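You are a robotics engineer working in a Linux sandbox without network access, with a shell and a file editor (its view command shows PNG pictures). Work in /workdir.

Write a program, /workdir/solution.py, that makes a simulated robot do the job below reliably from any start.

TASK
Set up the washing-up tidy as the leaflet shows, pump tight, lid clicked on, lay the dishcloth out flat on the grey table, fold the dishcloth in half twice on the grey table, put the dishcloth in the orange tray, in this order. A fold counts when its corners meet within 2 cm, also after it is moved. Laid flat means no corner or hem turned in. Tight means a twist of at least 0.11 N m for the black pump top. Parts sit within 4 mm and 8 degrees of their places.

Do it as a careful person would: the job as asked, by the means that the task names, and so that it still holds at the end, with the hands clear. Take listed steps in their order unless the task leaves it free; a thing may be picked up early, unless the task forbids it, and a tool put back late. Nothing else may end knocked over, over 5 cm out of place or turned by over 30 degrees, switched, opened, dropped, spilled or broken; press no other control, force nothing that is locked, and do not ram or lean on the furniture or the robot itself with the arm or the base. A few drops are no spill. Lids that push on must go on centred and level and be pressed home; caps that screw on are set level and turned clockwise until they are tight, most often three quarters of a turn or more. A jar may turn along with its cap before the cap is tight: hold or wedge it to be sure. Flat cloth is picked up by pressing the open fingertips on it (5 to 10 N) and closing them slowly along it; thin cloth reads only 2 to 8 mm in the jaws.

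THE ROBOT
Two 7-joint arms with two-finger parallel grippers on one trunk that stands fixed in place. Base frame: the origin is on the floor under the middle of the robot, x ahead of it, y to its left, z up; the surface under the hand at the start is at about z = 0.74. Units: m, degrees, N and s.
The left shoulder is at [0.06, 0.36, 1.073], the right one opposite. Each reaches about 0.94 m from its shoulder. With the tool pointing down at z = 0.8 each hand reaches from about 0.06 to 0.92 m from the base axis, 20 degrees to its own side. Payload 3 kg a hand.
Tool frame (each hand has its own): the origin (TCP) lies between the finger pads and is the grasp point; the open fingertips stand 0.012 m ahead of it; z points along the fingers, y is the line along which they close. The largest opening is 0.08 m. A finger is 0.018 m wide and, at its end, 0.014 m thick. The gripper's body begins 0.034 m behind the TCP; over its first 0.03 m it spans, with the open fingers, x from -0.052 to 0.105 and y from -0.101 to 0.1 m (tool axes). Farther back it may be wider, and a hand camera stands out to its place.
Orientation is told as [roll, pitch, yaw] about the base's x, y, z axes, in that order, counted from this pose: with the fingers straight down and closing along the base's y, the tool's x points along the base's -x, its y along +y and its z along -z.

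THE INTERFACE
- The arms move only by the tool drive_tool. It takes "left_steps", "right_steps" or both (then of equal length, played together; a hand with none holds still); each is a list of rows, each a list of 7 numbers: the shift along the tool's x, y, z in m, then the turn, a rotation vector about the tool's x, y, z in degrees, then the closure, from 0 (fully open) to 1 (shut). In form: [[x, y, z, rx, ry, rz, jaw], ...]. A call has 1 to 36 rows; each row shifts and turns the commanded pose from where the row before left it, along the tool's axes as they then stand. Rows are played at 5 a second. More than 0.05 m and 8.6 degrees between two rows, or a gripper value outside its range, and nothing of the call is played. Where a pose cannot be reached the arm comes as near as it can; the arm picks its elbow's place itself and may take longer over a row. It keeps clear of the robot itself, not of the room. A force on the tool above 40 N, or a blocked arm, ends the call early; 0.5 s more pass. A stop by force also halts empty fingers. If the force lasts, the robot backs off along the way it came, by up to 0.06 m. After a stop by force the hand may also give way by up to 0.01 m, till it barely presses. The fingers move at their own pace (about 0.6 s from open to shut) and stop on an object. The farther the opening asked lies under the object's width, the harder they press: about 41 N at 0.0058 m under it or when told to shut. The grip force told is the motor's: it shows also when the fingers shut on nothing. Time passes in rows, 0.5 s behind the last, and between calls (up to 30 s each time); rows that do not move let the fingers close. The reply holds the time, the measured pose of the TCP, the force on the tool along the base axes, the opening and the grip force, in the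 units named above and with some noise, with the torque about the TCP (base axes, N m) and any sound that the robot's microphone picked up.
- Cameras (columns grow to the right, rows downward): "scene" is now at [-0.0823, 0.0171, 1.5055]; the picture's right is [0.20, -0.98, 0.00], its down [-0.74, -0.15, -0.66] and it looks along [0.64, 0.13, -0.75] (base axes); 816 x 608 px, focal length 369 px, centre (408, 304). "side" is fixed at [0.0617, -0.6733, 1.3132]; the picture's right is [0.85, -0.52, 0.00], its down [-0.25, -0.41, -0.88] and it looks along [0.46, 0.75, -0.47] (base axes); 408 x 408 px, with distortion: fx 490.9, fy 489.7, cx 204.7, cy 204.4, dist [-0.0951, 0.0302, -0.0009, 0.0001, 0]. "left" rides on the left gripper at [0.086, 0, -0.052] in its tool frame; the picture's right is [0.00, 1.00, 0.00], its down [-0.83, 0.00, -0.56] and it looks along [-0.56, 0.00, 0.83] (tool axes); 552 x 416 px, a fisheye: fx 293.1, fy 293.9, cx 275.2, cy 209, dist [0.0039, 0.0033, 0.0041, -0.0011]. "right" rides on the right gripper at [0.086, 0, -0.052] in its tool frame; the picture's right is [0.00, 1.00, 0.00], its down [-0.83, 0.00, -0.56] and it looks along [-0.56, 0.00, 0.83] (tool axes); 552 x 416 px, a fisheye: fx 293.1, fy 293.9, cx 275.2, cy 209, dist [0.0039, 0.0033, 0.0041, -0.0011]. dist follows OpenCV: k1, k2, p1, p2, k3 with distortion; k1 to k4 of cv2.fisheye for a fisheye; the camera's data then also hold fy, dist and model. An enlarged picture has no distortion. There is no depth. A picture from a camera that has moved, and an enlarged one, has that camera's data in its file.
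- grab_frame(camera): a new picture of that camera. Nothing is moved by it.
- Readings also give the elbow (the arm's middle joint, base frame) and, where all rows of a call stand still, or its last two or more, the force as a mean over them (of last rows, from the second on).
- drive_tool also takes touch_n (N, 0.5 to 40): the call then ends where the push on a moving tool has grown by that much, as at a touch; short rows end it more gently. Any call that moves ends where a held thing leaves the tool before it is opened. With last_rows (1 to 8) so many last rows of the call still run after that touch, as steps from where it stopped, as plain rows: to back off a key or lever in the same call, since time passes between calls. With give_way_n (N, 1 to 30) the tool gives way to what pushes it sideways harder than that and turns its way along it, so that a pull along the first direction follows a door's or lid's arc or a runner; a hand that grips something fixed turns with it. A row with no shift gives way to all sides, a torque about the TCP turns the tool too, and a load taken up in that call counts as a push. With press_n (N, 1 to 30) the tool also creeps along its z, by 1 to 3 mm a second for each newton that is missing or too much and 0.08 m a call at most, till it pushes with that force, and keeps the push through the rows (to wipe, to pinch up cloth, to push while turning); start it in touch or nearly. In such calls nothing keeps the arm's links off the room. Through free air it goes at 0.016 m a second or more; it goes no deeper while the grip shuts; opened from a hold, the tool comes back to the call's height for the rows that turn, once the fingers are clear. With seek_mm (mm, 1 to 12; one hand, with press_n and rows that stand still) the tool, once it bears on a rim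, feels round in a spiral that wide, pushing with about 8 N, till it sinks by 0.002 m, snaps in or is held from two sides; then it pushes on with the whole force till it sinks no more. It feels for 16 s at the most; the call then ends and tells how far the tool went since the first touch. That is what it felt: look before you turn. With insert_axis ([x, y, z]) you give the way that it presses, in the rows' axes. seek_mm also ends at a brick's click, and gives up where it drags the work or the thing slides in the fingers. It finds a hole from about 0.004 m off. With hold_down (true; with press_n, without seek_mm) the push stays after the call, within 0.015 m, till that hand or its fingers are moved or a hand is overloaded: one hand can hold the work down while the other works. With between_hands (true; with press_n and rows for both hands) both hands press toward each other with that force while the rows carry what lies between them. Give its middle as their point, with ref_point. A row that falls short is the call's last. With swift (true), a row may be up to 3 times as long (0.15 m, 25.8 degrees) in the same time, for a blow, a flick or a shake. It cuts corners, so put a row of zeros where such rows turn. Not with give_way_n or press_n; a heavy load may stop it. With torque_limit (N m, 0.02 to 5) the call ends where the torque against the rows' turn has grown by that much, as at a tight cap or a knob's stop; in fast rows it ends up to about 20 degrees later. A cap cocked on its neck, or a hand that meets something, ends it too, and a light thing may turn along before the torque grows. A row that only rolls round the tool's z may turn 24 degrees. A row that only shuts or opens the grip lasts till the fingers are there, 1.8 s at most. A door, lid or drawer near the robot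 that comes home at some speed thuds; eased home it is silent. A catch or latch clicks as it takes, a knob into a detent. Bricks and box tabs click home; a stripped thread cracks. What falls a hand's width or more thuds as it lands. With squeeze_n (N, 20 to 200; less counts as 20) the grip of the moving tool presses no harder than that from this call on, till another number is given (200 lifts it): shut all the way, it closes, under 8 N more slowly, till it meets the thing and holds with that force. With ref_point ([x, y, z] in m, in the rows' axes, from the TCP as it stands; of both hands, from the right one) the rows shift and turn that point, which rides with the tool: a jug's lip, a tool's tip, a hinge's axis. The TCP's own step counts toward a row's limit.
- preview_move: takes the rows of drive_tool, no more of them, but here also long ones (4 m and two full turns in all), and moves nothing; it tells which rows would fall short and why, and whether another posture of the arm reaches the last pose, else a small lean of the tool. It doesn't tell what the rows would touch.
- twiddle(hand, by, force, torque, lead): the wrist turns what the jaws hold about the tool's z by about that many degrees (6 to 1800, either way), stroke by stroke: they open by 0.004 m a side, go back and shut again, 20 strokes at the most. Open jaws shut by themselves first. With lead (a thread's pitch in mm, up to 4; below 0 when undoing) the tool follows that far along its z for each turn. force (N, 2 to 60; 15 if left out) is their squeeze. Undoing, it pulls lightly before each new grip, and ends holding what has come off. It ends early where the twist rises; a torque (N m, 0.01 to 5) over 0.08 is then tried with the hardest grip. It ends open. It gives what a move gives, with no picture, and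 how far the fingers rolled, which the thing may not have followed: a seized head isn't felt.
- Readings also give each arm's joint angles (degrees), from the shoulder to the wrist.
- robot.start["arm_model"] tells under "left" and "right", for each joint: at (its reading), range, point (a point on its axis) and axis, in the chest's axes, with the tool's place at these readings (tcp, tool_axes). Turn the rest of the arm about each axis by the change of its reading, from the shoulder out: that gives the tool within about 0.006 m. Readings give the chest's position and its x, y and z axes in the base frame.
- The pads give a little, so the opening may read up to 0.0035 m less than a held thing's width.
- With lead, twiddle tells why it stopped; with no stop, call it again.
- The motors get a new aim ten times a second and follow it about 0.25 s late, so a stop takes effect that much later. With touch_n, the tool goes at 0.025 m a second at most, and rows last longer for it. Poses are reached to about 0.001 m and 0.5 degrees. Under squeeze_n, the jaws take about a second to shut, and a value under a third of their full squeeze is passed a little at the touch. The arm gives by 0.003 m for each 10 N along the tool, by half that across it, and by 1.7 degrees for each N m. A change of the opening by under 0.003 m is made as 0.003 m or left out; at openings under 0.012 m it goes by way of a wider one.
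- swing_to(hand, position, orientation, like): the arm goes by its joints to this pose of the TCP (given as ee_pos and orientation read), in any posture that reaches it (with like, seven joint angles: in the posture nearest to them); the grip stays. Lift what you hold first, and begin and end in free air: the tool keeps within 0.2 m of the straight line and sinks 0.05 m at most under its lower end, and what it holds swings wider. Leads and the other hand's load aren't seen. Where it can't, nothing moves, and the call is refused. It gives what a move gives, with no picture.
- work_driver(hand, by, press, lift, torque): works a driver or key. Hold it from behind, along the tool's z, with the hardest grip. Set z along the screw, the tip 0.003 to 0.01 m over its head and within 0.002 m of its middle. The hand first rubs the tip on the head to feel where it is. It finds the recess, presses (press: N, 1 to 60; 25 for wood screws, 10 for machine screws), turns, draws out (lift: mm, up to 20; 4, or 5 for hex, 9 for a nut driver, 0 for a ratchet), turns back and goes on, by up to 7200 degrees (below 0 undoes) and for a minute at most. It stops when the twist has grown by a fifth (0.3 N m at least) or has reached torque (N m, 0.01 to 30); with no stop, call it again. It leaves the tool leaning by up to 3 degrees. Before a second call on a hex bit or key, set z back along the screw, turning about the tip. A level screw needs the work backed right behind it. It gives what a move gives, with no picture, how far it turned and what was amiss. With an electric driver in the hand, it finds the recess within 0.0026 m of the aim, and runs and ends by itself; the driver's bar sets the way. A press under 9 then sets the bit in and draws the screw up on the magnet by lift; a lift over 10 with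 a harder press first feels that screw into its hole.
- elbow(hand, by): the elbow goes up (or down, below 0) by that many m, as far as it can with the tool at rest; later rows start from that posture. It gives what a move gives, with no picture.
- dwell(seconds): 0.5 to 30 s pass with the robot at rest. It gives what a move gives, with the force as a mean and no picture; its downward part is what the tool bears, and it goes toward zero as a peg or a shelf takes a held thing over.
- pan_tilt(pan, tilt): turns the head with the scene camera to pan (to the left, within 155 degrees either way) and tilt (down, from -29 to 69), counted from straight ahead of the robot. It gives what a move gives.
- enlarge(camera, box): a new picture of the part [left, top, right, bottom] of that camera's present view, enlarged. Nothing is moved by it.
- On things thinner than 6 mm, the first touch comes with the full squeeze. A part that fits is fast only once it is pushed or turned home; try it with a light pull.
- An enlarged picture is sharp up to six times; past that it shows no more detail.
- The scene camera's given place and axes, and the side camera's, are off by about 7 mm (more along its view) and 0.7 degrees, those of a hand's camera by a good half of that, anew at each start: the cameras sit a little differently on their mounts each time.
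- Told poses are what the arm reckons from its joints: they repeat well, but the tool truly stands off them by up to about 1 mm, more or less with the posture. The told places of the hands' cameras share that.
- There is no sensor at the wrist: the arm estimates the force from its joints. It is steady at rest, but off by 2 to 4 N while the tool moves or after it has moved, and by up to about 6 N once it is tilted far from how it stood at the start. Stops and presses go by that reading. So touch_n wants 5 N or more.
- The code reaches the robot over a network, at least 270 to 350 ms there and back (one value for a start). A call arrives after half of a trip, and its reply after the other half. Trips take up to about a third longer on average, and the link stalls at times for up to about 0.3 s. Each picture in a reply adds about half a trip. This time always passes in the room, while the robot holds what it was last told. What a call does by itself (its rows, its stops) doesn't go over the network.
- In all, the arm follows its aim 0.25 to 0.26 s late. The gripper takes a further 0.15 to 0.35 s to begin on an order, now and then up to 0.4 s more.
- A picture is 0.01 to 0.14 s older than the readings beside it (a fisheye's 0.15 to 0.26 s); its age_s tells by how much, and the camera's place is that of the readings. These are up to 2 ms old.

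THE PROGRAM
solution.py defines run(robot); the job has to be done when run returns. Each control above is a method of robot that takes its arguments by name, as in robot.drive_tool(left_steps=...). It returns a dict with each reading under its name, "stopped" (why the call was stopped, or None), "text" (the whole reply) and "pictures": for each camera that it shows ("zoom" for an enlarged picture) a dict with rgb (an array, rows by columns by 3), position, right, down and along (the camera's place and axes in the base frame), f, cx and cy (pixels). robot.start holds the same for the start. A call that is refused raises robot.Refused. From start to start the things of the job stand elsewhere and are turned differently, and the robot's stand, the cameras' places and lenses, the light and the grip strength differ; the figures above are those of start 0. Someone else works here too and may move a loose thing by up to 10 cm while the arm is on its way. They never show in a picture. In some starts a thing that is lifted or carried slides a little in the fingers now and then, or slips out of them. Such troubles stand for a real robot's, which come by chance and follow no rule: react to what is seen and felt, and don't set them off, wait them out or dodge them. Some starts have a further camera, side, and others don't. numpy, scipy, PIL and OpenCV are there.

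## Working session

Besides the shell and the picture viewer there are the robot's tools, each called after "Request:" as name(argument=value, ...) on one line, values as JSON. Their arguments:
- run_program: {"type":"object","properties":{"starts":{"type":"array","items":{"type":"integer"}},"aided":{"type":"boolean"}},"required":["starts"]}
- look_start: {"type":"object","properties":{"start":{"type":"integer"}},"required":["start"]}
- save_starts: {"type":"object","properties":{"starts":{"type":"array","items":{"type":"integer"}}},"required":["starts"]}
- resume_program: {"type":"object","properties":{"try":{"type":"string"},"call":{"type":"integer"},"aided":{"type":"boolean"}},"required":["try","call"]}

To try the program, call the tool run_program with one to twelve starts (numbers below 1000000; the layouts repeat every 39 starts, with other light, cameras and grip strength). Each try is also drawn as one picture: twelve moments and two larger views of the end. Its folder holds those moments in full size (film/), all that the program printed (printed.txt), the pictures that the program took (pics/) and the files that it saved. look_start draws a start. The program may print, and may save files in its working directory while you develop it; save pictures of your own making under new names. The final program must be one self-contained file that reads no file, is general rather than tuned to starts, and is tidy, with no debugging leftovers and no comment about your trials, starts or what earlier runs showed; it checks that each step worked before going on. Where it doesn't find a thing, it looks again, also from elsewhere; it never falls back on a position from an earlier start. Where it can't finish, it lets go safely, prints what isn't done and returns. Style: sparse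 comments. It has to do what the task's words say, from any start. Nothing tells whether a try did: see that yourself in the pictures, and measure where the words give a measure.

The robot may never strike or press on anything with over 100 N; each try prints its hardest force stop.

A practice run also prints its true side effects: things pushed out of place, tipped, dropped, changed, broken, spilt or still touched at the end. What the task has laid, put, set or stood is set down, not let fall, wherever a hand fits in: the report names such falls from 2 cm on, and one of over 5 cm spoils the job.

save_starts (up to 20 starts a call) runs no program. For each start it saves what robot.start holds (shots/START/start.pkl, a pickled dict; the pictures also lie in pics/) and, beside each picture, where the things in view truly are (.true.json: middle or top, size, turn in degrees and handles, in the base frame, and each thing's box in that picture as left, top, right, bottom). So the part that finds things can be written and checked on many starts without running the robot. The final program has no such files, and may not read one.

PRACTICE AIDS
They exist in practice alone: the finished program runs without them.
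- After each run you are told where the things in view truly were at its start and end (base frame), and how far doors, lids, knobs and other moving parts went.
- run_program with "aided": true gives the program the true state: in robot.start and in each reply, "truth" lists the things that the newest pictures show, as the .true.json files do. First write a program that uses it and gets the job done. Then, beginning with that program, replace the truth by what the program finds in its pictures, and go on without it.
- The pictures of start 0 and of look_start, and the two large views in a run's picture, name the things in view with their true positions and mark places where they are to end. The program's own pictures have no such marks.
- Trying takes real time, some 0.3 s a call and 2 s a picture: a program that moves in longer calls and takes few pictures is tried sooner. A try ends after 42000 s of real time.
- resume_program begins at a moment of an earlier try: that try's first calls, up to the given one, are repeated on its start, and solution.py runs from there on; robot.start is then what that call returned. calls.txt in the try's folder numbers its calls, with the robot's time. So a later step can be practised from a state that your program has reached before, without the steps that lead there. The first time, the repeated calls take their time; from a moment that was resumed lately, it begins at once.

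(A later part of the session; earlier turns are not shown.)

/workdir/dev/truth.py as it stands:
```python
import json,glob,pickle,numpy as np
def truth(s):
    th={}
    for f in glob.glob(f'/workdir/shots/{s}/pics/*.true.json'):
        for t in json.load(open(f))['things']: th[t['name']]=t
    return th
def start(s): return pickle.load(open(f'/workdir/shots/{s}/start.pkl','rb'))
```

```bash
cd /workdir; cat src/c_view.py src/d_parts.py src/h_run.py
```

```text
# ---------------------------------------------------------------- pictures

LENS_AT = vec(0.086, 0, -0.052)
CLEAR_SIGHT = unit(vec(-0.375, 0, 0.927))  # middle of what a hand camera sees past the fingers


class View:
    """A picture and its camera; `mount` corrects the camera's place and turn in the frame `holder`."""

    def __init__(self, picture, holder=np.eye(3), mount=np.zeros(6)):
        self.rgb = np.asarray(picture['rgb'], np.float32)
        self.told = Pose(vec(picture['position']), Rotation.from_matrix(np.c_[picture['right'], picture['down'], picture['along']]).as_matrix())
        self.focal = vec(picture['f'], picture.get('fy', picture['f']))
        self.centre = vec(picture['cx'], picture['cy'])
        self.fisheye = np.r_[1, picture['dist']][::-1] if picture.get('model') == 'fisheye' else None
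        self.holder = holder
        self.correct(mount)

    def correct(self, mount):
        self.pos = self.told.pos + self.holder @ mount[:3]
        self.axes = spin(self.holder @ mount[3:]) @ self.told.axes

    def project(self, points):
        d = (points - self.pos) @ self.axes
        if self.fisheye is None:
            return self.centre + self.focal * d[..., :2] / np.maximum(d[..., 2:], 1e-6)
        off = np.maximum(norm(d[..., :2]), 1e-9)
        angle = np.arctan2(off, d[..., 2])
        return self.centre + self.focal * d[..., :2] * (angle * np.polyval(self.fisheye, angle ** 2) / off)[..., None]

    def rays(self, pixels):
        flat = (pixels - self.centre) / self.focal
        depth = np.ones(flat.shape[:-1])
        if self.fisheye is not None:
            angle = off = np.maximum(norm(flat), 1e-9)
            for _ in range(4):
                angle = off / np.polyval(self.fisheye, angle ** 2)
            depth = off / np.tan(angle)
        return unit(np.concatenate([flat, depth[..., None]], -1)) @ self.axes.T

    def on_plane(self, pixels, z):
        rays = self.rays(pixels)
        return self.pos + rays * ((z - self.pos[2]) / rays[..., 2])[..., None]

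    def shows(self, points):
        pixels = self.project(points)
        return pixels.min() > 8 and (self.rgb.shape[1::-1] - pixels).min() > 8

    def sample(self, points, image=None):
        pixels = self.project(points).astype(np.float32)
        return cv2.remap(self.rgb if image is None else image, pixels[..., 0], pixels[..., 1], cv2.INTER_LINEAR)


def disc(radius):
    return cv2.getStructuringElement(cv2.MORPH_ELLIPSE, (2 * radius + 1,) * 2)


def ground_grid(centre, half, step, yaw=0.0):
    """Points of a level square, rows running against its x and columns against its y."""
    line = -np.arange(-half, half + step / 2, step)
    return centre + line[:, None, None] * heading(yaw) + line[None, :, None] * heading(yaw + 90)


def viewpoints(target, distance, leans=(0, 10, 20), yaws=np.arange(-180, 180, 15.0)):
    options = []
    for lean in leans:
        for yaw in yaws:
            axes = tool_axes(yaw, 22 - lean)
            options.append((target - axes @ (distance * CLEAR_SIGHT + LENS_AT), axes, abs(lean - leans[0]) / 10, None))
    return options
# ---------------------------------------------------------------- seeing the parts

def hoop(radius, z, x=0.0, count=24):
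    return radius * heading(np.arange(count) * 360 / count) + (x, 0, z)


def frame(length, width, z, count=40):
    square = hoop(1, 0, count=count)
    return square / np.abs(square).max(-1, keepdims=True) * (length / 2, width / 2, 0) + z * UP


def edge(bright, dark, weight=1.0):
    return [('contrast', bright, weight / 2), ('contrast', dark, -weight / 2)]


def rim(radius, z):
    return edge(hoop(radius, z, count=36), np.vstack([hoop(radius - 0.003, z), hoop(radius + 0.003, z)]), 1.5)


SIDES = (90, -90)


def flank(radius, low, high, angles=(145, 180, 215)):
    """Points on the upper side of a lying cylinder."""
    return np.array([radius * heading(a) + z * UP for a in angles for z in np.linspace(low, high, 7)])


def tin_section(grown):
    return np.vstack([flank(0.022 + grown, 0.005, 0.07, SIDES), lattice([0], np.linspace(-0.017, 0.017, 4), [-grown, 0.075 + grown])])


# How each thing looks: (map, points in the thing's frame, weight).
LOOKS = {
    'base': [('wood', frame(0.206, 0.07, 0.022), 0.5), ('wood', frame(0.236, 0.1, 0.01), -0.3),
             *edge(*(np.vstack([hoop(r + side, 0.022, x) for x, r in WELLS.values()]) for side in (0.0013, -0.0013)))],
    'bottle': [('red', hoop(0.019, 0.076), 0.5), ('dark', hoop(0.006, 0.0993), 0.3), *edge(hoop(0.0117, 0.0993), hoop(0.009, 0.0993))],
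    'dish': [('cream', hoop(0.0265, 0.028), 0.3), ('wood', hoop(0.032, 0.028), -0.1), *rim(0.0265, 0.028)],
    'tin': [('cream', hoop(0.012, 0.075), -0.3), ('dark', hoop(0.012, 0.075), 0.2), *rim(0.0205, 0.075)],
    'upturned tin': [('wood', hoop(0.012, 0.075), -0.5), ('dark', hoop(0.012, 0.075), -0.3), ('sharp', hoop(0.022, 0.075), 0.5),
                     ('sharp', hoop(0.014, 0.075), -0.4), *edge(hoop(0.0205, 0.075), hoop(0.0235, 0.075))],
    'lid': [('wood', hoop(0.02, 0.017), 0.7), ('wood', hoop(0.028, 0.012), -0.5), ('dark', hoop(0.008, 0.017), -0.5),
            *edge(hoop(0.0212, 0.017), hoop(0.0238, 0.017))],
    'brush': [('wood', np.vstack([hoop(0.019, 0.03), hoop(0.012, 0.058)]), 0.5), ('wood', hoop(0.031, 0.02), -0.3), ('red', hoop(0.012, 0.058), -0.5),
              *edge(hoop(0.0148, 0.058), hoop(0.0172, 0.058), 0.4)],
    'block': [('wood', frame(0.043, 0.043, 0.056), 0.7), ('wood', frame(0.064, 0.064, 0.04), -0.4), ('dark', hoop(0.0015, 0.056), 0.3),
              *edge(frame(0.0454, 0.0454, 0.056), frame(0.0506, 0.0506, 0.056))],
    'pump head': [('black', np.vstack([hoop(0.012, 0.054, count=8), hoop(0.012, 0.063, count=8), hoop(0.005, 0.086, count=6)]), 0.6),
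                  ('black', lattice([0.016, 0.023, 0.03], [0], [0.086]), 0.15)],
    'tray': [('wood', frame(0.18, 0.23, 0.022), 1), ('wood', frame(0.21, 0.26, 0.012), -0.5),
             *edge(frame(0.187, 0.237, 0.022, 80), frame(0.193, 0.243, 0.022, 80), 0.5)],
    'lying bottle': [('red', np.vstack([flank(0.025, 0.004, 0.076), flank(0.012, 0.09, 0.096)[::3]]), 0.6),
                     ('red', flank(0.032, 0.004, 0.074, SIDES), -0.2), ('red', flank(0.02, 0.09, 0.1, SIDES), -0.15)],
    'lying brush': [('wood', np.vstack([flank(0.022, 0.003, 0.03, (130, 180, 230)), flank(0.014, 0.042, 0.06)]), 0.6),
                    ('red', flank(0.02, 0.003, 0.06), -0.4),
                    ('wood', np.vstack([flank(0.023, 0.04, 0.06, SIDES), flank(0.03, 0.003, 0.03, SIDES)]), -0.4)],
    'lying dish': [('china', flank(0.028, 0.003, 0.025, (130, 155, 180, 205, 230)), 0.6), ('china', flank(0.037, 0.003, 0.025, SIDES), -0.2),
                   ('china', lattice([-0.024], np.linspace(-0.012, 0.012, 5), [-0.008, 0.036]), -0.3)],
    'lying tin': [('wood', flank(0.022, 0.005, 0.07), -0.5), ('dark', flank(0.022, 0.005, 0.07), -0.3),
                  *edge(tin_section(-0.003), tin_section(0.003), 0.8), ('sharp', tin_section(0), 0.4), ('sharp', tin_section(0.007), -0.3)]}
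LOOKS['pump'] = LOOKS['pump head'] + [('contrast', lattice([0], [0], np.linspace(0.003, 0.035, 8)), 0.25)]
LOOKS.update({name + ' well': edge(hoop(r + 0.0013, 0.022, count=48), hoop(r - 0.0013, 0.022, count=48)) for name, (_, r) in WELLS.items()})
# Cylinders whose outlines show: (foot, axis, radius, length, weight), with a negative weight for a bright one.
SHAPES = {'pump head': [((0, 0, 0.0503), UP, 0.0166, 0.0157, 0.5), ((0, 0, 0.081), UP, 0.0094, 0.0085, 0.35),
                        ((0.008, 0, 0.0862), heading(0), 0.004, 0.0255, 0.45)]}
SHAPES['pump'] = SHAPES['pump head'] + [((0, 0, 0), UP, 0.003, 0.045, -0.4)]
# Turned parts as (height, radius), and the maps that tell their skylines: (map, distance outside the skyline, weight).
PROFILES = {'bottle': [(0, 0.025), (0.072, 0.025), (0.082, 0.021), (0.087, 0.0128), (0.0993, 0.0128)], 'tin': [(0, 0.022), (0.075, 0.022)],
            'brush': [(0, 0.0235), (0.022, 0.0213), (0.0225, 0.0227), (0.032, 0.0227), (0.038, 0.011), (0.05, 0.016), (0.058, 0.016), (0.064, 0.009)],
            'dish': [(0, 0.028), (0.028, 0.028)]}
SKYLINES = {'brush': [('wood', -0.001, 0.5), ('wood', 0.002, -0.5), ('sharp', 0, 0.2)],
            'lying bottle': [('red', -0.002, 0.5), ('red', 0.002, -0.5), ('sharp', 0, 0.2)],
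            'lying tin': [('contrast', -0.0015, 0.4), ('contrast', 0.002, -0.4), ('sharp', 0, 0.5), ('sharp', 0.004, -0.3)],
            'lying dish': [('contrast', -0.0015, 0.3), ('contrast', 0.002, -0.3), ('sharp', 0, 0.3)]}
SKYLINES['lying brush'] = SKYLINES['brush']
CUPS = ('dish', 'tin')
HUES = {'bottle': 'red', 'pump': 'black', 'dish': 'china', 'brush': 'beech', 'lid': 'beech'}
YAW_STEPS = {'base': np.arange(0, 360, 4.0), 'block': np.arange(0, 90, 10.0), 'tray': np.arange(0, 180, 5.0)}
LEAST_FIT = {'base': 0.6, 'bottle': 0.9, 'dish': 0.6, 'tin': 0.6, 'lid': 0.6, 'block': 0.6, 'brush': 0.78, 'pump': 0.95, 'tray': 0.7,
             'pump head': 0.66, 'lying bottle': 0.76, 'lying brush': 0.84, 'lying tin': 0.55, 'lying dish': 0.7, 'upturned tin': 0.42}


def outline(eye, foot, axis, radius, low, high):
    """Points round a cylinder as it shows from `eye`, for many poses at once."""
    height = ((eye - foot) * axis).sum(-1, keepdims=True)
    near = eye - foot - height * axis
    graze = np.arccos(np.minimum(radius / norm(near), 1))[:, None]
    arc, line = np.linspace(-0.8, 0.8, int(2 + 500 * radius)), np.linspace(low, high, int(3 + 200 * (high - low)))[1:-1]
    ends = [np.where(facing, np.pi + (np.pi - graze) * arc, graze * arc) for facing in (height < low, height > high)]
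    angles = np.hstack(ends + [side * graze * np.ones_like(line) for side in (1, -1)])[..., None]
    along = vec(np.full_like(arc, low), np.full_like(arc, high), line, line)[:, None]
    near, axis = unit(near)[:, None], axis[:, None]
    return foot[:, None] + along * axis + radius * (np.cos(angles) * near + np.sin(angles) * np.cross(axis, near))


def skyline(profile, eye, grown):
    """Where sight lines from `eye` graze a turned part that has grown by so much; all in the part's frame."""
    z, radius = np.transpose(profile) + [[0], [grown]]
    z[[0, -1]] += -grown, grown
    z = np.sort(z)
    points = np.vstack([hoop(np.interp(height, z, radius), height, count=60) for height in np.union1d(z, np.linspace(z[0], z[-1], 20))])
    rays = points[:, None] + np.linspace(-0.05, 0.05, 40)[:, None] * unit(points - eye)[:, None]
    return points[(norm(rays[..., :2]) > np.interp(rays[..., 2], z, radius, 0, 0) - 0.0002).all(1)]


def ramp(value, low, high):
    return np.clip((value - low) / (high - low), 0, 1)


def shades(rgb):
    return np.log(cv2.GaussianBlur(rgb, (0, 0), 0.7) + 4)


def table_shade(view):
    """The shade of the pixels that have the commonest tint."""
    samples = view.sample(ground_grid(vec(0.58, 0.22, TABLE), 0.14, 0.007), shades(view.rgb)).reshape(-1, 3)
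    tints = samples - samples[:, 1:2]
    alike = norm(tints[:, None] - tints) < 0.03
    return np.median(samples[alike[alike.sum(1).argmax()]], 0)


class Sight(View):
    """A picture turned into maps of what its pixels look like; `grey` is the table's shade."""

    def __init__(self, picture, holder, mount, grey):
        super().__init__(picture, holder, mount)
        shade = shades(self.rgb) - grey
        red, _, blue = np.moveaxis(cv2.GaussianBlur(shade - shade[..., 1:2], (0, 0), 1), -1, 0)
        light, pixels = shade.mean(-1), self.focal[0] / (self.pos[2] - TABLE - 0.02)
        smooth, warm = cv2.GaussianBlur(light, (0, 0), 0.0006 * pixels), red - blue
        around = np.minimum(cv2.morphologyEx(smooth, cv2.MORPH_CLOSE, np.ones((int(0.075 * pixels),) * 2, np.uint8)), 0)
        maps = {'light': light, 'wood': ramp(warm, 0.17, 0.32), 'red': ramp(red, 0.255, 0.335), 'dark': ramp(-light, 0.4, 0.8),
                'cream': ramp(warm, 0.04, 0.12), 'black': ramp(around - light, 0.3, 0.7) * ramp(np.hypot(red, blue), 0.25, 0.12),
                'paler than the base': ramp(warm, 0.62, 0.55),
                'sharp': np.tanh(np.hypot(*np.gradient(smooth)) * 0.001 * pixels / 0.06),
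                'contrast': np.tanh((smooth - cv2.GaussianBlur(light, (0, 0), 0.003 * pixels)) / 0.1)}
        maps.update(beech=maps['wood'] * maps['paler than the base'], china=maps['cream'] * (1 - maps['wood']) * ramp(light, -0.3, 0))
        self.maps = {kind: image.astype(np.float32) for kind, image in maps.items()}

    def overlook(self, start, end):
        """Keeps a line that belongs to the room from passing for a part's outline."""
        pixels = self.project(np.linspace(start, end, 30)).round().astype(np.int32)
        for kind in ('sharp', 'contrast'):
            cv2.polylines(self.maps[kind], [pixels], False, 0, int(0.008 * self.focal[0] / (self.pos[2] - TABLE)))

    def match(self, name, pos, axes):
        """How well the thing would fit at each of these poses."""
        eye = (self.pos - pos[0]) @ axes[0]
        looks = LOOKS[name] + [(kind, skyline(PROFILES[name.split()[-1]], eye, grown), weight) for kind, grown, weight in SKYLINES.get(name, ())]
        looks = [(kind, points @ np.swapaxes(axes, -1, -2) + pos[:, None], weight) for kind, points, weight in looks]
        for foot, axis, radius, length, weight in SHAPES.get(name, ()):
            looks += edge(*(outline(self.pos, pos + axes @ foot, axes @ axis, radius + d, -d, length + d) for d in (0.0012, -0.0012)), weight)
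        return sum(weight * self.sample(points, self.maps[kind]).mean(-1) for kind, points, weight in looks)


def scan(name, sights, centre, half, turns, taken=(), lift=0.0, slack=0.006):
    """Free poses on a grid that fit better than those round them, the best first; each picture may be off by `slack`."""
    step = 0.002
    grid, planes, totals = ground_grid(centre, half, step), {}, []
    barred = -9.0 * (clearance(taken, balls(grid.reshape(-1, 3) + 0.005 * UP)[:, None]) < 0.008).reshape(grid.shape[:2])
    size = 2 * int(max(norm(points).max() for _, points, _ in LOOKS[name]) / step) + 5
    for axes in turns:
        kernels = {}
        for kind, points, weight in LOOKS[name]:
            for x, y, z in points @ axes.T:
                kernel = kernels.setdefault((kind, round((z + lift) / 0.004) * 0.004), np.zeros((size, size), np.float32))
                kernel[size // 2 - round(x / step), size // 2 - round(y / step)] += weight / len(points)
        total = barred
        for n, sight in enumerate(sights):
            fit = 0
            for (kind, z), kernel in kernels.items():
                if (n, kind, z) not in planes:
                    planes[n, kind, z] = sight.sample(ground_grid(centre + z * UP, half + size // 2 * step, step), sight.maps[kind])
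                fit = fit + cv2.matchTemplate(planes[n, kind, z], kernel, cv2.TM_CCORR)
            total = total + cv2.dilate(fit, disc(round(slack / step))) + 0.05 * fit
        totals.append(total.astype(np.float32))
    best, turn = np.max(totals, 0), np.argmax(totals, 0)
    peaks = sorted(zip(*np.nonzero(best == ndimage.maximum_filter(best, 21))), key=lambda peak: -best[peak])
< truncated lines 248-297 >
..._filter1d(light, 2, order=1)


class Eyes:
    """Finds things with the left hand's camera."""

    def __init__(self, body, room):
        self.body, self.room, self.hand = body, room, body.left
        self.mount, self.grey, self.fits, self.surveyed = np.zeros(6), None, {}, None

    def look(self, wide=False):
        reply = self.body.call('grab_frame', camera='left') if wide else self.body.call('enlarge', camera='left', box=[110, 0, 440, 295])
        picture = reply['pictures']['left' if wide else 'zoom']
        if self.grey is None:
            self.grey = table_shade(View(picture))
        return Sight(picture, self.hand.axes, self.mount, self.grey)

    def visit(self, target, distance, leans=(0, 10, 20), yaws=np.arange(-180, 180, 15.0)):
        solids = self.room.solids()
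        self.hand.other.park(solids)
        self.hand.swing(self.hand.stations(viewpoints(target, distance, leans, yaws), solids, self.hand.gap, 0.0), solids)
        return self.look()

    def explore(self):
        """Finds the table and all that is on it, and how the camera sits on its mount."""
        room = self.room
        first = self.visit(vec(0.48, 0.3, TABLE), 0.5, yaws=(0, -15, 15))
        self.find_edges(first)
        self.survey(calibrate=True)
        first.correct(self.mount)
        self.find_edges(first)
        self.find_tray()
        self.find_cloth(vec(room.front + 0.26, room.wall - 0.5, TABLE))

    def find_edges(self, sight):
        places, rise = light_steps(sight, vec(STAND + 0.015, 0.05, TABLE), heading(0), vec(0, 0.45, 0))
        steps = np.flatnonzero((rise > 0.035) & (rise == ndimage.maximum_filter1d(rise, 21)))
        if not len(steps):
            raise Trouble('the front edge of the table is not in view')
        self.room.front = places[steps[-1], 0]
        places, rise = light_steps(sight, vec(self.room.front + 0.02, 0.42, TABLE), heading(90), vec(0.25, 0, 0))
        self.room.wall = places[rise.argmin(), 1] + 0.01
        log('edges %.4f %.4f' % (self.room.front, self.room.wall))  #DEV

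    def find_tray(self):
        room = self.room
        places = [vec(room.front + x, room.wall - y, TABLE) for x, y in ((0.24, 0.72), (0.42, 0.76), (0.2, 0.6))]
        places.insert(0, room.things['tray'].pos if 'tray' in room.things else places[0])
        for centre, yaw in zip(places, (-45, 0, -30, -60)):
            sight = self.visit(centre, 0.5, (0, 10, 20, 30, 40, 50), yaw + np.array([0, 15, -15, 30, -30]))
            pose, fit = settle('tray', [sight], scan('tray', [sight], centre, 0.2, spin(YAW_STEPS['tray'][:, None] * UP), slack=0.002)[0], 0.006, 4)
            told('tray', pose, fit)  #DEV
            if fit > LEAST_FIT['tray']:
                room.things['tray'] = pose
                return pose
        raise Trouble('the tray is not in view')

    def find_cloth(self, centre):
        room = self.room
        places = [centre] + [vec(room.front + x, room.wall - y, TABLE) for y in (0.55, 0.75, 0.3) for x in (0.3, 0.05)]
        for _ in range(8):
            centre = places.pop(0) if places else centre
            try:
                outline = Outline(self.visit(centre, 0.47, (0, 10, 20, 30)), centre)
            except Trouble:
                continue
            room.cloth = outline.spheres()
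            told_cloth(outline)  #DEV
            if outline.whole:
                return outline
            places.insert(0, outline.centre)
        raise Trouble('cannot find the dishcloth')

    def survey(self, calibrate=False):
        """Finds the base and the parts that are not yet in it, from three sides."""
        room, self.fits = self.room, {}
        lost = [name for name in ('base', 'bottle', 'dish', 'tin', 'lid', 'block', 'brush', 'pump') if name not in room.fitted]
        for inset, yaws in ((0.25, (0, 80, -150)), (0.4, (-45, 45, -110)), (0.18, (-20, 110, -90))):
            centre, sights = vec(room.front + 0.23, room.wall - inset, TABLE), []
            for distance, leans, yaw in zip((0.5, 0.46, 0.46), ((0, 10, 20), (15, 5, 25), (10, 0, 20)), yaws):
                try:
                    sights.append(self.visit(centre, distance, leans, yaw + np.array([0, 15, -15, 30, -30])))
                except Trouble:
                    continue
            if len(sights) < 1 + calibrate:
                continue
            if calibrate:
                self.find_parts(sights, lost, centre)
                self.calibrate(sights)
            for sight in sights * bool(room.lifted):
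                sight.overlook(vec(room.front, room.wall - 0.7, TABLE), vec(room.front, room.wall, TABLE))
            lost, calibrate, self.surveyed = self.find_parts(sights, lost, centre), False, (sights, centre)
            if not lost:
                break
            if room.lifted:
                room.lifted.update(lost)
        if lost:
            raise Trouble('cannot find the ' + ', '.join(lost))
        for name in CUPS:
            if lies(room.things[name]):
                self.find_mouth(name, sights)

    def find_mouth(self, name, sights):
        """Looks closer at a lying cup, and tells its dark mouth from its bottom."""
        cup, depth = self.room.things[name], ROUND[name][0][-1]
        with suppress(Trouble):
            sights = sights + [self.visit(middle_of(name, cup), 0.35)]
        cup = settle(name, sights, cup, 0.01, 40)[0]
        told(name, cup, 9)  #DEV
        middle, yaws = middle_of(name, cup), bearing(cup.axes[:, 2]) + np.array([0, 180])
        facing = lambda sight, yaw: unit(sight.pos - middle - depth / 2 * heading(yaw)) @ heading(yaw)
        with suppress(Trouble):
            sights = sights + [self.visit(middle, 0.3, (45, 35, 25, 15), lattice(yaws, (0, 20, -20, 40, -40)).sum(1))]
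        sight, yaw = max(((sight, yaw) for sight in sights for yaw in yaws), key=lambda view: facing(*view))
        light = lambda radius: sight.sample(on(toppled(name, middle, yaw), hoop(radius, depth))[None], sight.maps['light']).mean()
        log('   mouth light %.2f rim %.2f at %.0f facing %.2f' % (light(0.006), light(0.0265) - light(0.019), yaw, facing(sight, yaw)))  #DEV
        closed = light(0.006) > -0.8 if name == 'tin' else light(0.0265) - light(0.019) < 0.18
        self.room.things[name] = toppled(name, middle, yaw + 180 * closed)

    def find_parts(self, sights, names, centre):
        """Searches round `centre`; gives the names of the things that do not show."""
        room, lost = self.room, []
        taken = [half_space(vec(room.front, 0, 0), AHEAD), half_space(vec(0, room.wall, 0), -LEFT)]
        taken += [solid for name, pose in room.things.items() if name not in names + room.fitted for solid in solids_of(name, pose)]
        for name in names:
            found = [settle(name, sights, guess, 0.008 + 0.004 * lies(guess), {'base': 4, 'block': 10, 'pump': 20}.get(name, 15 * lies(guess)))
                     for guess in self.guesses(name, sights, centre, taken)]
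            hidden = [bool(room.fitted) if name == 'base' else name not in ('pump', 'dish') and pose.pos[2] > TABLE + 0.003 and not lies(pose)
                      for pose, _ in found]
            fits = [fit / LEAST_FIT[guise(name, pose)] / (0.65 if partly else 1) for (pose, fit), partly in zip(found, hidden)]
            if name in room.lifted or name == 'base': log('   guesses', [(guise(name, p), round(f, 2)) for p, f in found][:9])  #DEV
            pose, fit = found[np.argmax(fits)][0], max(fits)
            told(name, pose, fit)  #DEV
            if fit < 1 and name in PARTS and room.lifted:
                pose, fit = max((pose, fit), self.hunch(name, sights, centre), key=lambda find: find[1])
            if fit > min(self.fits.get(name, -9), 1):
                room.place(name, pose)
                self.fits[name] = fit
            if fit > 0.8:
                taken += solids_of(name, pose)
            if fit <= 1:
                lost.append(name)
        return lost

    def guesses(self, name, sights, centre, taken):
        """Rough poses of a thing: where it stands or lies free, and in or on its seat."""
        room = self.room
        taken = taken + ([] if name == 'base' else [half_space((room.leaflet_foot() + 0.02) * AHEAD, -AHEAD)])
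        if name == 'pump':
            turns = [lying(centre, yaw, side, False).axes for yaw in range(0, 360, 15) for side in (1, -1)]
            rough = scan(name, sights, centre, 0.31, turns, taken, 0.017, 0.004)[0]
            poses = [lying(on(rough, COLLAR * UP), bearing(rough.axes[:, 2]), side, tipped) for side in (1, -1) for tipped in (False, True)]
            poses += [upright(room.things['block'].pos + 0.006 * UP, yaw) for yaw in range(0, 360, 40)]
        elif name == 'base' and room.fitted:
            known = room.things[name]
            poses = [known] + scan(name, sights, known.pos, 0.12, spin(np.arange(-40, 41, 4)[:, None] * UP) @ known.axes, taken)[:1]
        else:
            poses = scan(name, sights, centre, 0.29, spin(YAW_STEPS.get(name, np.zeros(1))[:, None] * UP), taken)[:2]
        if name in room.lifted and name in PARTS:
            poses += [upright(room.seat(name) + high * UP, yaw) for high in (0, PARTS[name].rim)
                      for yaw in range(0, 360, 40 if name == 'pump' else 360)]
        if name in room.lifted and 'lying ' + name in LOOKS:
            turns = [toppled(name, centre, yaw).axes for yaw in range(0, 180 if name in CUPS else 360, 15)]
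            rough = scan('lying ' + name, sights, centre, 0.31, turns, taken + [cluster(room.cloth)], ROUND[name][0][0], 0.004)
            ways = [(pose, 0) for pose in rough] if name in CUPS else [(rough[0], 0), (rough[0], 180)]
            poses += [toppled(name, middle_of(name, pose), bearing(pose.axes[:, 2]) + turn) for pose, turn in ways]
        return poses

    def hunch(self, name, sights, centre):
        """A rough pose of a part in an odd pose, mostly from its colour or from what it hides of the base; its fit stays under 1."""
        room, grid = self.room, ground_grid(centre, 0.33, 0.004)
        if name == 'tin':
            pose, fit = settle('upturned tin', sights, scan('upturned tin', sights, centre, 0.29, [np.eye(3)], room.solids(name)[1:])[0], 0.008)
            log('   UPTURNED', pose.pos, round(float(fit), 2))  #DEV
            if fit > LEAST_FIT['upturned tin']:
                return pose, 0.99
        space = lambda solids: clearance(solids, balls(grid.reshape(-1, 3) + 0.012 * UP)[:, None]).reshape(grid.shape[:2])
        shows = lambda kind, z: np.min([sight.sample(grid + z * UP, sight.maps[kind]) for sight in sights], 0)
        free = (space(room.solids(name, 'base', 'cloth')[1:]) > 0.01) & (grid[..., 0] > room.front) & (grid[..., 0] < room.leaflet_foot() + 0.02)
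        layers = [(space(solids_of('base', room.things['base'])) < -0.004) * shows('paler than the base', 0.026)]
        layers += [shows(HUES[name], z) for z in (0.015, 0.025, 0.035, 0.045) if name in HUES]
        layer = max((cv2.GaussianBlur(free * layer, (0, 0), 3) for layer in layers), key=np.max)
        patches = ndimage.label(layer > 0.6 * layer.max() - 1e-6)[0]
        points = grid[patches == patches.flat[layer.argmax()]]
        axes = spin(bearing(np.linalg.svd(points - points.mean(0), full_matrices=False)[2][0]) * UP) @ spin([0, 90, 0])
        log('   HUNCH', name, points.mean(0), 'along %.0f score %.2f' % (bearing(axes[:, 2]), layer.max()))  #DEV
        return Pose(points.mean(0) + 0.025 * UP - middle_of(name, Pose(np.zeros(3), axes)), axes), min(2 * layer.max(), 0.9 + 0.09 * layer.max())

    def reconsider(self, name):
        """Goes by the hunch, if that is strong and tells something new."""
        known, (pose, fit) = self.room.things[name], self.hunch(name, *self.surveyed)
        elsewhere = norm((middle_of(name, pose) - middle_of(name, known))[:2]) > 0.025
        if fit > 0.9 and (elsewhere or name in WELLS and not lies(known) and known.pos[2] > TABLE + 0.003):
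            self.room.things[name] = pose

    def calibrate(self, sights):
        """The mount for which all pictures agree on where the rims are."""
        things = self.room.things
        rims = {**{name + ' well': (upright(on(things['base'], (x, 0, 0))), 0.022) for name, (x, _) in WELLS.items()},
                **{name: (things[name], ROUND[name][-1][-1]) for name in ('bottle', 'dish', 'tin', 'lid')}}
        heights = np.array([TABLE + top for _, top in rims.values()])
        found = [[settle(name, [sight], pose, 0.012) for name, (pose, _) in rims.items()] for sight in sights]
        pixels = [sight.project(np.array([at_height(pose.pos, z) for (pose, _), z in zip(row, heights)])) for sight, row in zip(sights, found)]
        trust = np.array([[fit > LEAST_FIT.get(name, 0.4) for name, (_, fit) in zip(rims, row)] for row in found])[..., None] + 1e-6

        def misfit(mount):
            for sight in sights:
                sight.correct(mount)
            places = np.array([sight.on_plane(p, heights)[:, :2] for sight, p in zip(sights, pixels)])
            spacing = (norm(places[:, 0] - places[:, 2]) - WELLS['tin'][0] + WELLS['bottle'][0]) * trust[:, 0, 0] * trust[:, 2, 0]
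            return vec((trust * (places - (trust * places).sum(0) / trust.sum(0))).ravel() / 0.0004, spacing / 0.0002, mount / usual)

        usual = np.repeat([0.004, 0.4], 3)
        self.mount = least_squares(misfit, np.zeros(6), x_scale=usual, loss='soft_l1').x
        log('mount', self.mount * np.repeat([1000, 1], 3), 'rms %.2f' % np.sqrt(np.mean(misfit(self.mount) ** 2)), 'trusted', trust.sum().round())  #DEV
        for sight in sights:
            sight.correct(self.mount)

    def confirm(self, name, pose, reach=0.012, turn=0.0, share=1.0, sights=None):
        """The thing's pose, if it is about where it is expected."""
        found, fit = settle(name, sights or [self.look(wide=True)], pose, reach, turn)
        told(name, found, fit, pose)  #DEV
        if fit < share * LEAST_FIT[guise(name, pose)] or norm(found.pos - pose.pos) > 2 * reach:
            raise Trouble(f'the {name} is not where it was')
        return found
def run(robot):
    body, room = Body(robot), Room()
    eyes = Eyes(body, room)
    jobs = {'setting up the tidy': Tidy, 'laying out, folding and stowing the dishcloth': Laundry}
    if start_no() in _LOG.get('cloth first', ()): jobs = dict(list(jobs.items())[::-1])  #DEV
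    try:
        eyes.explore()
        for job, worker in list(jobs.items()):
            worker(body, room, eyes).work()
            del jobs[job]
            log('DONE', job)  #DEV
        print('The tidy is set up and the folded dishcloth is in the tray.')
    except (Trouble, robot.Refused) as trouble:
        log('FAILED', trouble)  #DEV
        print(f'Not done: {"; ".join(jobs)} ({trouble}).')
    for hand in (body.left, body.right):
        with suppress(Trouble):
            hand.park(room.solids())
```

```bash
cd /workdir; ls runs/060_start31 runs/060_start33; cat runs/060_start31/printed.txt | head -50; cat runs/060_start33/printed.txt | head; cat dev/p4.py; cat dev/p1.py | head -80; cat dev/b.sh
```

```text
runs/060_start31:
calls.txt
film
film.png
pics
printed.txt
solution.py

runs/060_start33:
calls.txt
film
film.png
pics
printed.txt
solution.py
Not done: setting up the tidy; laying out, folding and stowing the dishcloth (the pump cannot be reached).
Not done: setting up the tidy; laying out, folding and stowing the dishcloth (there is no room to turn the pump).
"""Smoke test of the assembly code with a stand-in robot."""
from p1 import *
n=int(sys.argv[1]); true=layout(n)
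class F2(Fake):
    width=0.03
    def reply(s):
        r=Fake.reply(s)
        if s.gap['left']<0.001: r['left_finger_gap']=F2.width-0.001
        r['pictures']={**r['pictures'],'zoom':r['pictures']['left']}; return r
    def drive_tool(s,**kw):
        r=Fake.drive_tool(s,**kw)
        if s.gap['left']<0.001: r['left_finger_gap']=F2.width-0.001
        if 'touch_n' in kw and kw['touch_n']==6: pass
        return r
real_settle=mod.settle
real_scan=mod.scan; seen={}
def scan(name,*a,**k):
    if 'lying' in name: real_scan(name,*a,**k); return [toppled(name[6:],vec(0.5,0.15,0),150)]
    return [true.things[name]]
def settle(name,sights,pose,reach,turn=0.0):
    real_settle(name,sights,pose,reach,turn)
    if name in ('bottle','brush','tin') and lies(pose):
        seen[name]=seen.get(name,0)+1; return pose,5*(seen[name]<4)
    return pose,(2.0 if name.endswith('well') or pose.pos[2]<TABLE+.003 or any(p.axes[2,2]<.7 for p in [pose]) or reach!=0.008 else 0.1)
if len(sys.argv)>2: mod.scan=scan; mod.settle=settle
osd=Tidy.screw_down
def sd(self): F2.width=0.034; return osd(self)
Tidy.screw_down=sd
op=Tidy.pick
def pick(self,name,st,width): F2.width=width; return op(self,name,st,width)
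Tidy.pick=pick
Tidy.lower=(lambda f:lambda s,p,sl:0*f(s,p,sl))(Tidy.lower)
mod.trace=lambda *a:None; mod.start_no=lambda:int(os.environ.get('S',117))
t0=time.time(); mod.run(F2(n)); print(time.time()-t0)
"""Planning of all assembly steps on the saved layouts."""
import sys,time; sys.path.insert(0,'/workdir/dev')
from fake import *
from told import NAMES
def layout(n):
    T=truth(n); room=Room(); t=T['grey table']['top']; room.front=t[0]-0.357; room.wall=t[1]+0.459
    for k,t in T.items():
        name=NAMES.get(k)
        if k=='dishcloth': room.cloth=balls([vec(np.array(t['centre'][:2])+d,TABLE+.008) for d in lattice(*[np.arange(-.05,.051,.025)]*2)],.02)
        if name in(None,'leaflet'): continue
        c=np.array(t['centre'])
        if name!='pump': room.things[name]=upright(at_height(c,TABLE),t['yaw'])
        elif t['tilt']<20: room.things[name]=upright(c-.0085*heading(t['yaw']-90)-.045*UP,t['yaw']-90)
        else:
            y=t['yaw']-90+62.6*(t['tilt']>100); room.things[name]=lying(c+.014*heading(y)-.007*heading(y+90),y,1,t['tilt']>100)
    return room
if __name__=='__main__':
  for n in map(int,sys.argv[1:]):
    print('=====',n); f=Fake(n); body=Body(f); room=layout(n); job=Tidy(body,room,None); t0=time.time()
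    mod.trace=lambda *a:None
    body.right.park(room.solids()); body.left.park(room.solids())
    for name in list(PARTS)[:int(os.environ.get('N',6))]:
        try:
            h=body.left; st=job.plan(name)
            if not st and name=='pump':
                def pick(name,stations,width):
                    s=h.swing(stations,room.solids()); print('   end grip %.1f room %.4f'%(s.cost,s.room)); job.g=s.tag; room.things.pop(name); return s.tag
                class Ey:
                    def survey(s):
                        P=h.aim; room.things['pump']=Pose(P.pos-RISE*UP-P.axes@job.g.axes.T@job.g.pos,P.axes@job.g.axes.T)
                job.pick=pick; job.eyes=Ey(); job.lay_pump_free(); st=job.plan(name)
            if not st: raise Trouble('no plan')
            s=h.swing(st,room.solids()); grip=s.tag
            h.load=spheres_of(name,Pose(-grip.pos@grip.axes,grip.axes.T)); room.things.pop(name)
            h.swing(job.puts(name,grip),room.solids(),level=None if name=='pump' else 12)
        except Trouble as e: print('   !!!',name,e)
        h.load=np.zeros((0,4))
        room.things[name]=upright(room.seat(name),bearing(room.things['base'].axes[:,0])-90); room.fitted.append(name)
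        if name=='pump':
            try: h.swing(job.plan_strokes(),room.solids())
            except Trouble as e: print('   !!!',e)
    print('   cpu %.0f'%(time.time()-t0))
cd /workdir
if [ "$1" = final ]; then python3 dev/build.py final src/a_core.py src/b_room.py src/c_view.py src/e_sheet.py src/d_parts.py src/f_tidy.py src/g_courses.py src/g_laundry.py src/h_run.py
else python3 dev/build.py $2 src/a_core.py src/b_room.py src/c_view.py dev/told.py src/e_sheet.py src/d_parts.py src/f_tidy.py src/g_courses.py src/g_laundry.py src/h_run.py dev/$1.py; fi
```

```bash
cd /workdir; ls shots/31 shots/31/pics; cat shots/31/pics/*scene*.true.json | head -c 3500; echo; cat dev/fake.py; cat dev/r_mix.py | head -70
```

```text
shots/31:
pics
start.pkl

shots/31/pics:
000_left.json
000_left.png
000_left.true.json
000_right.json
000_right.png
000_right.true.json
000_scene.json
000_scene.png
000_scene.true.json
000_side.json
000_side.png
000_side.true.json
{"time_s": 0.0, "things": [{"name": "tidy base", "centre": [0.71, 0.435, 0.751], "size": [0.216, 0.08, 0.022], "yaw": -93.0, "tilt": 0, "foot_top_z": [0.74, 0.762], "box": [299, 243, 368, 274]}, {"name": "brown soap bottle", "centre": [0.814, 0.458, 0.789], "size": [0.05, 0.05, 0.098], "yaw": 61.0, "tilt": 0, "foot_top_z": [0.74, 0.838], "box": [328, 216, 345, 245]}, {"name": "brush dish", "centre": [0.509, 0.352, 0.754], "size": [0.056, 0.056, 0.028], "yaw": 28.0, "tilt": 0, "foot_top_z": [0.74, 0.768], "box": [326, 296, 346, 316]}, {"name": "steel tin", "centre": [0.606, 0.359, 0.777], "size": [0.044, 0.044, 0.075], "yaw": 165.0, "tilt": 0, "foot_top_z": [0.74, 0.815], "box": [335, 264, 352, 290]}, {"name": "round pot brush", "centre": [0.515, 0.526, 0.772], "size": [0.047, 0.047, 0.064], "yaw": 150.0, "tilt": 0, "foot_top_z":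 [0.74, 0.804], "box": [273, 281, 292, 304]}, {"name": "black pump top", "centre": [0.658, 0.625, 0.754], "size": [0.034, 0.051, 0.09], "yaw": 52.0, "tilt": 90, "foot_top_z": [0.728, 0.779], "box": [270, 252, 289, 264]}, {"name": "wooden tin lid", "centre": [0.468, 0.609, 0.748], "size": [0.045, 0.045, 0.017], "yaw": -18.0, "tilt": 0, "foot_top_z": [0.74, 0.757], "box": [242, 296, 258, 309]}, {"name": "dishcloth", "centre": [0.689, 0.142, 0.755], "corners": [[0.785, 0.105, 0.746], [0.703, 0.25, 0.741], [0.589, 0.141, 0.753], [0.668, 0.044, 0.747]], "top_z": 0.799, "own_corners": [[0.643, 0.145, 0.741], [0.668, 0.044, 0.747], [0.702, 0.047, 0.741], [0.685, 0.2, 0.742]], "lies_open": 0.32, "box": [385, 257, 447, 300]}, {"name": "grey table", "top": [0.748, 0.19, 0.74], "size": [0.89, 0.705], "yaw": -90.0}, {"name": "tray", "top": [0.536, -0.13, 0.744], "size": [0.184, 0.234], "yaw": -95.0}, {"name": "pump block", "centre": [0.538, 0.445, 0.768], "size": [0.048, 0.048, 0.056], "yaw": -61.0, "tilt": 0, "foot_top_z": [0.74, 0.796], "box": [299, 277, 320, 304]}, {"name": "orange tray", "centre": [0.536, -0.13, 0.751], "size": [0.19, 0.24, 0.022], "yaw": -95.0, "tilt": 0, "foot_top_z": [0.74, 0.762], "box": [460, 290, 537, 372]}]}
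"""Kinematic stand-in for the robot: only for catching coding errors and timing plans."""
import sys; sys.path.insert(0,'/workdir/dev')
import numpy as np, mod
from mod import *
from truth import truth, start
class Fake:
    class Refused(Exception): pass
    def __init__(s,n):
        s.start=dict(start(n)); s.T=truth(n); s.start['truth']=list(s.T.values()); s.b=Body(s); s.t=0; s.first=True
        s.q={h.name:h.q for h in (s.b.left,s.b.right)}; s.gap={'left':0.08,'right':0.08}
    def reply(s):
        r={'t':s.t,'stopped':None,'text':'','pictures':s.start['pictures']}
        for h in (s.b.left,s.b.right):
            p,a=h.chain.pose(s.q[h.name]); n=h.name
            r.update({n+'_ee_pos':p.round(4).tolist(),n+'_orientation':Rotation.from_matrix(a*[-1,1,-1]).as_euler('xyz',degrees=True).round(1).tolist(),n+'_ft_force':[0,0,0],n+'_ft_torque':[0,0,0],n+'_joint angles':s.q[n].round(1).tolist(),n+'_finger_gap':s.gap[n],n+'_grasp_force':0})
        return r
    def swing_to(s,hand,position,orientation,like): s.q[hand]=np.array(like); s.t+=2; return s.reply()
    def drive_tool(s,left_steps=None,right_steps=None,**kw):
        for h,rows in ((s.b.left,left_steps),(s.b.right,right_steps)):
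            if not rows: continue
            p,a=h.chain.pose(s.q[h.name])
            for r in rows:
                assert norm(np.array(r[:3]))<0.0501 and (norm(np.array(r[3:6]))<8.6 or abs(r[5])<24.01),r
                p=p+a@r[:3]; a=a@spin(r[3:6]); s.q[h.name]=h.chain.approach(s.q[h.name],p,a,3); s.gap[h.name]=0.08*(1-r[6])
        s.t+=0.8+0.2*len(left_steps or right_steps); return s.reply()
    def __getattr__(s,n): return lambda **kw: s.reply()
_look = Eyes.look
def look(self, wide=False):
    got = {}
    call = self.body.call
    def spy(control, **a):
        got['r'] = call(control, **a); return got['r']
    self.body.call = spy
    try: sight = _look(self, wide)
    finally: del self.body.call
    if _LOG.get('keep') and 'runs' in os.getcwd():
        p = dict(got['r']['pictures']['left' if wide else 'zoom']); p['rgb'] = cv2.imencode('.png', np.asarray(p['rgb'], np.uint8))[1]
        with open('sights.pkl', 'ab') as f:
            pickle.dump(dict(tag=_LOG['keep'], n=_LOG['n'], wide=wide, picture=p, holder=self.hand.axes, tcp=self.hand.pos, gap=self.hand.gap, mount=self.mount, grey=self.grey,
                             truth={NAMES.get(k, k): v for k, v in _LOG['truth'].items()}, things={k: tuple(v) for k, v in self.room.things.items()},
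                             edges=(self.room.front, self.room.wall), fitted=list(self.room.fitted), load=self.hand.load), f)
    return sight
Eyes.look = look
def topple(tidy, name, grip, origin, random):
    hand, room = tidy.hand, tidy.room
    solids, options = room.solids()[1:], []
    for k in range(150):
        yaw = random.uniform(0, 360); foot = origin.pos + random.normal(0, 0.02 + k / 3000, 3) * (1, 1, 0)
        if foot[0] < room.front + 0.09 or clearance(solids, spheres_of(name, toppled(name, foot + ROUND[name][-1][-1] / 2 * heading(yaw), yaw))) < 0.008: continue
        for roll in range(0, 360, 90):
            pose = Pose(at_height(foot, TABLE + ROUND[name][0][0] * np.sin(np.radians(55))), spin(yaw * UP) @ spin([0, 55, 0]) @ spin(roll * UP))
            options.append((*tool_on(pose, grip), k / 50, yaw))
    station = hand.swing(hand.stations(options, room.solids(), OPEN, 0.1), room.solids())
    tidy.lower(station.pos, 0.008); hand.set_gap(OPEN); tidy.origin, hand.load = None, np.zeros((0, 4))
    hand.move(station.above)
    log('TOPPLED', name, 'toward', round(station.tag))
    return station.tag
_run, _pick = run, Tidy.pick
def pick(self, name, stations, width):
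    origin = self.room.things[name]
    grip = _pick(self, name, stations, width)
    if name in _LOG.get('topple', []) and not lies(origin):
        _LOG['topple'].remove(name)
        topple(self, name, grip, origin, np.random.default_rng(start_no()))
        raise Trouble('toppled ' + name)
    return grip
Tidy.pick = pick
_move = Hand.move
def move(self, pos=None, axes=None, step=0.03, **options):
    tidy = _LOG.get('tidy')
    if tidy and step == 0.02 and tidy.origin and len(self.load) and self.side > 0:
        name = next(n for n in PARTS if n not in tidy.room.things)
        if name in _LOG['drop']:
            _LOG['drop'].remove(name); random = _LOG['random']; room = tidy.room
            own = np.vstack([PALM, finger_spheres(OPEN)])
            for k in range(200):
                tilt = spin(random.uniform(0, 12) * heading(random.uniform(0, 360))) @ self.aim.axes
                if k == 0: swing = random.uniform() < 0.5
                top = self.aim.pos + (RISE if swing else random.uniform(0.07, RISE)) * UP
                end = top + swing * random.uniform(0.3, 1) * at_height(room.seat(name) - top, 0)
                more = 0.04 * unit(end - top) if swing else 0.02 * UP
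                if clearance(room.solids(), carried(np.vstack([own, self.load]), np.linspace(top, end + more, 12), tilt)).min() > 0.004: break
            else:
                tilt, end, more = self.aim.axes, top, 0.02 * UP
            _move(self, top, step=0.02); way = self.path(end, tilt, 0.02)
            way += [(p, a, 0.0) for p, a, _ in self.path(end + more, count=2, start=way[-1])]
            self.body.play({self: way + way[-1:] * 2}); self.set_gap(OPEN)
            log('DROPPED', name, 'in swing' if swing else 'in lift', end)
            raise Trouble('dropped ' + name)
    return _move(self, pos, axes, step, **options)
Hand.move = move
_work = Tidy.work
def work(self):
    if _LOG.get('drop'): _LOG['tidy'] = self
    _work(self)
Tidy.work = work
```

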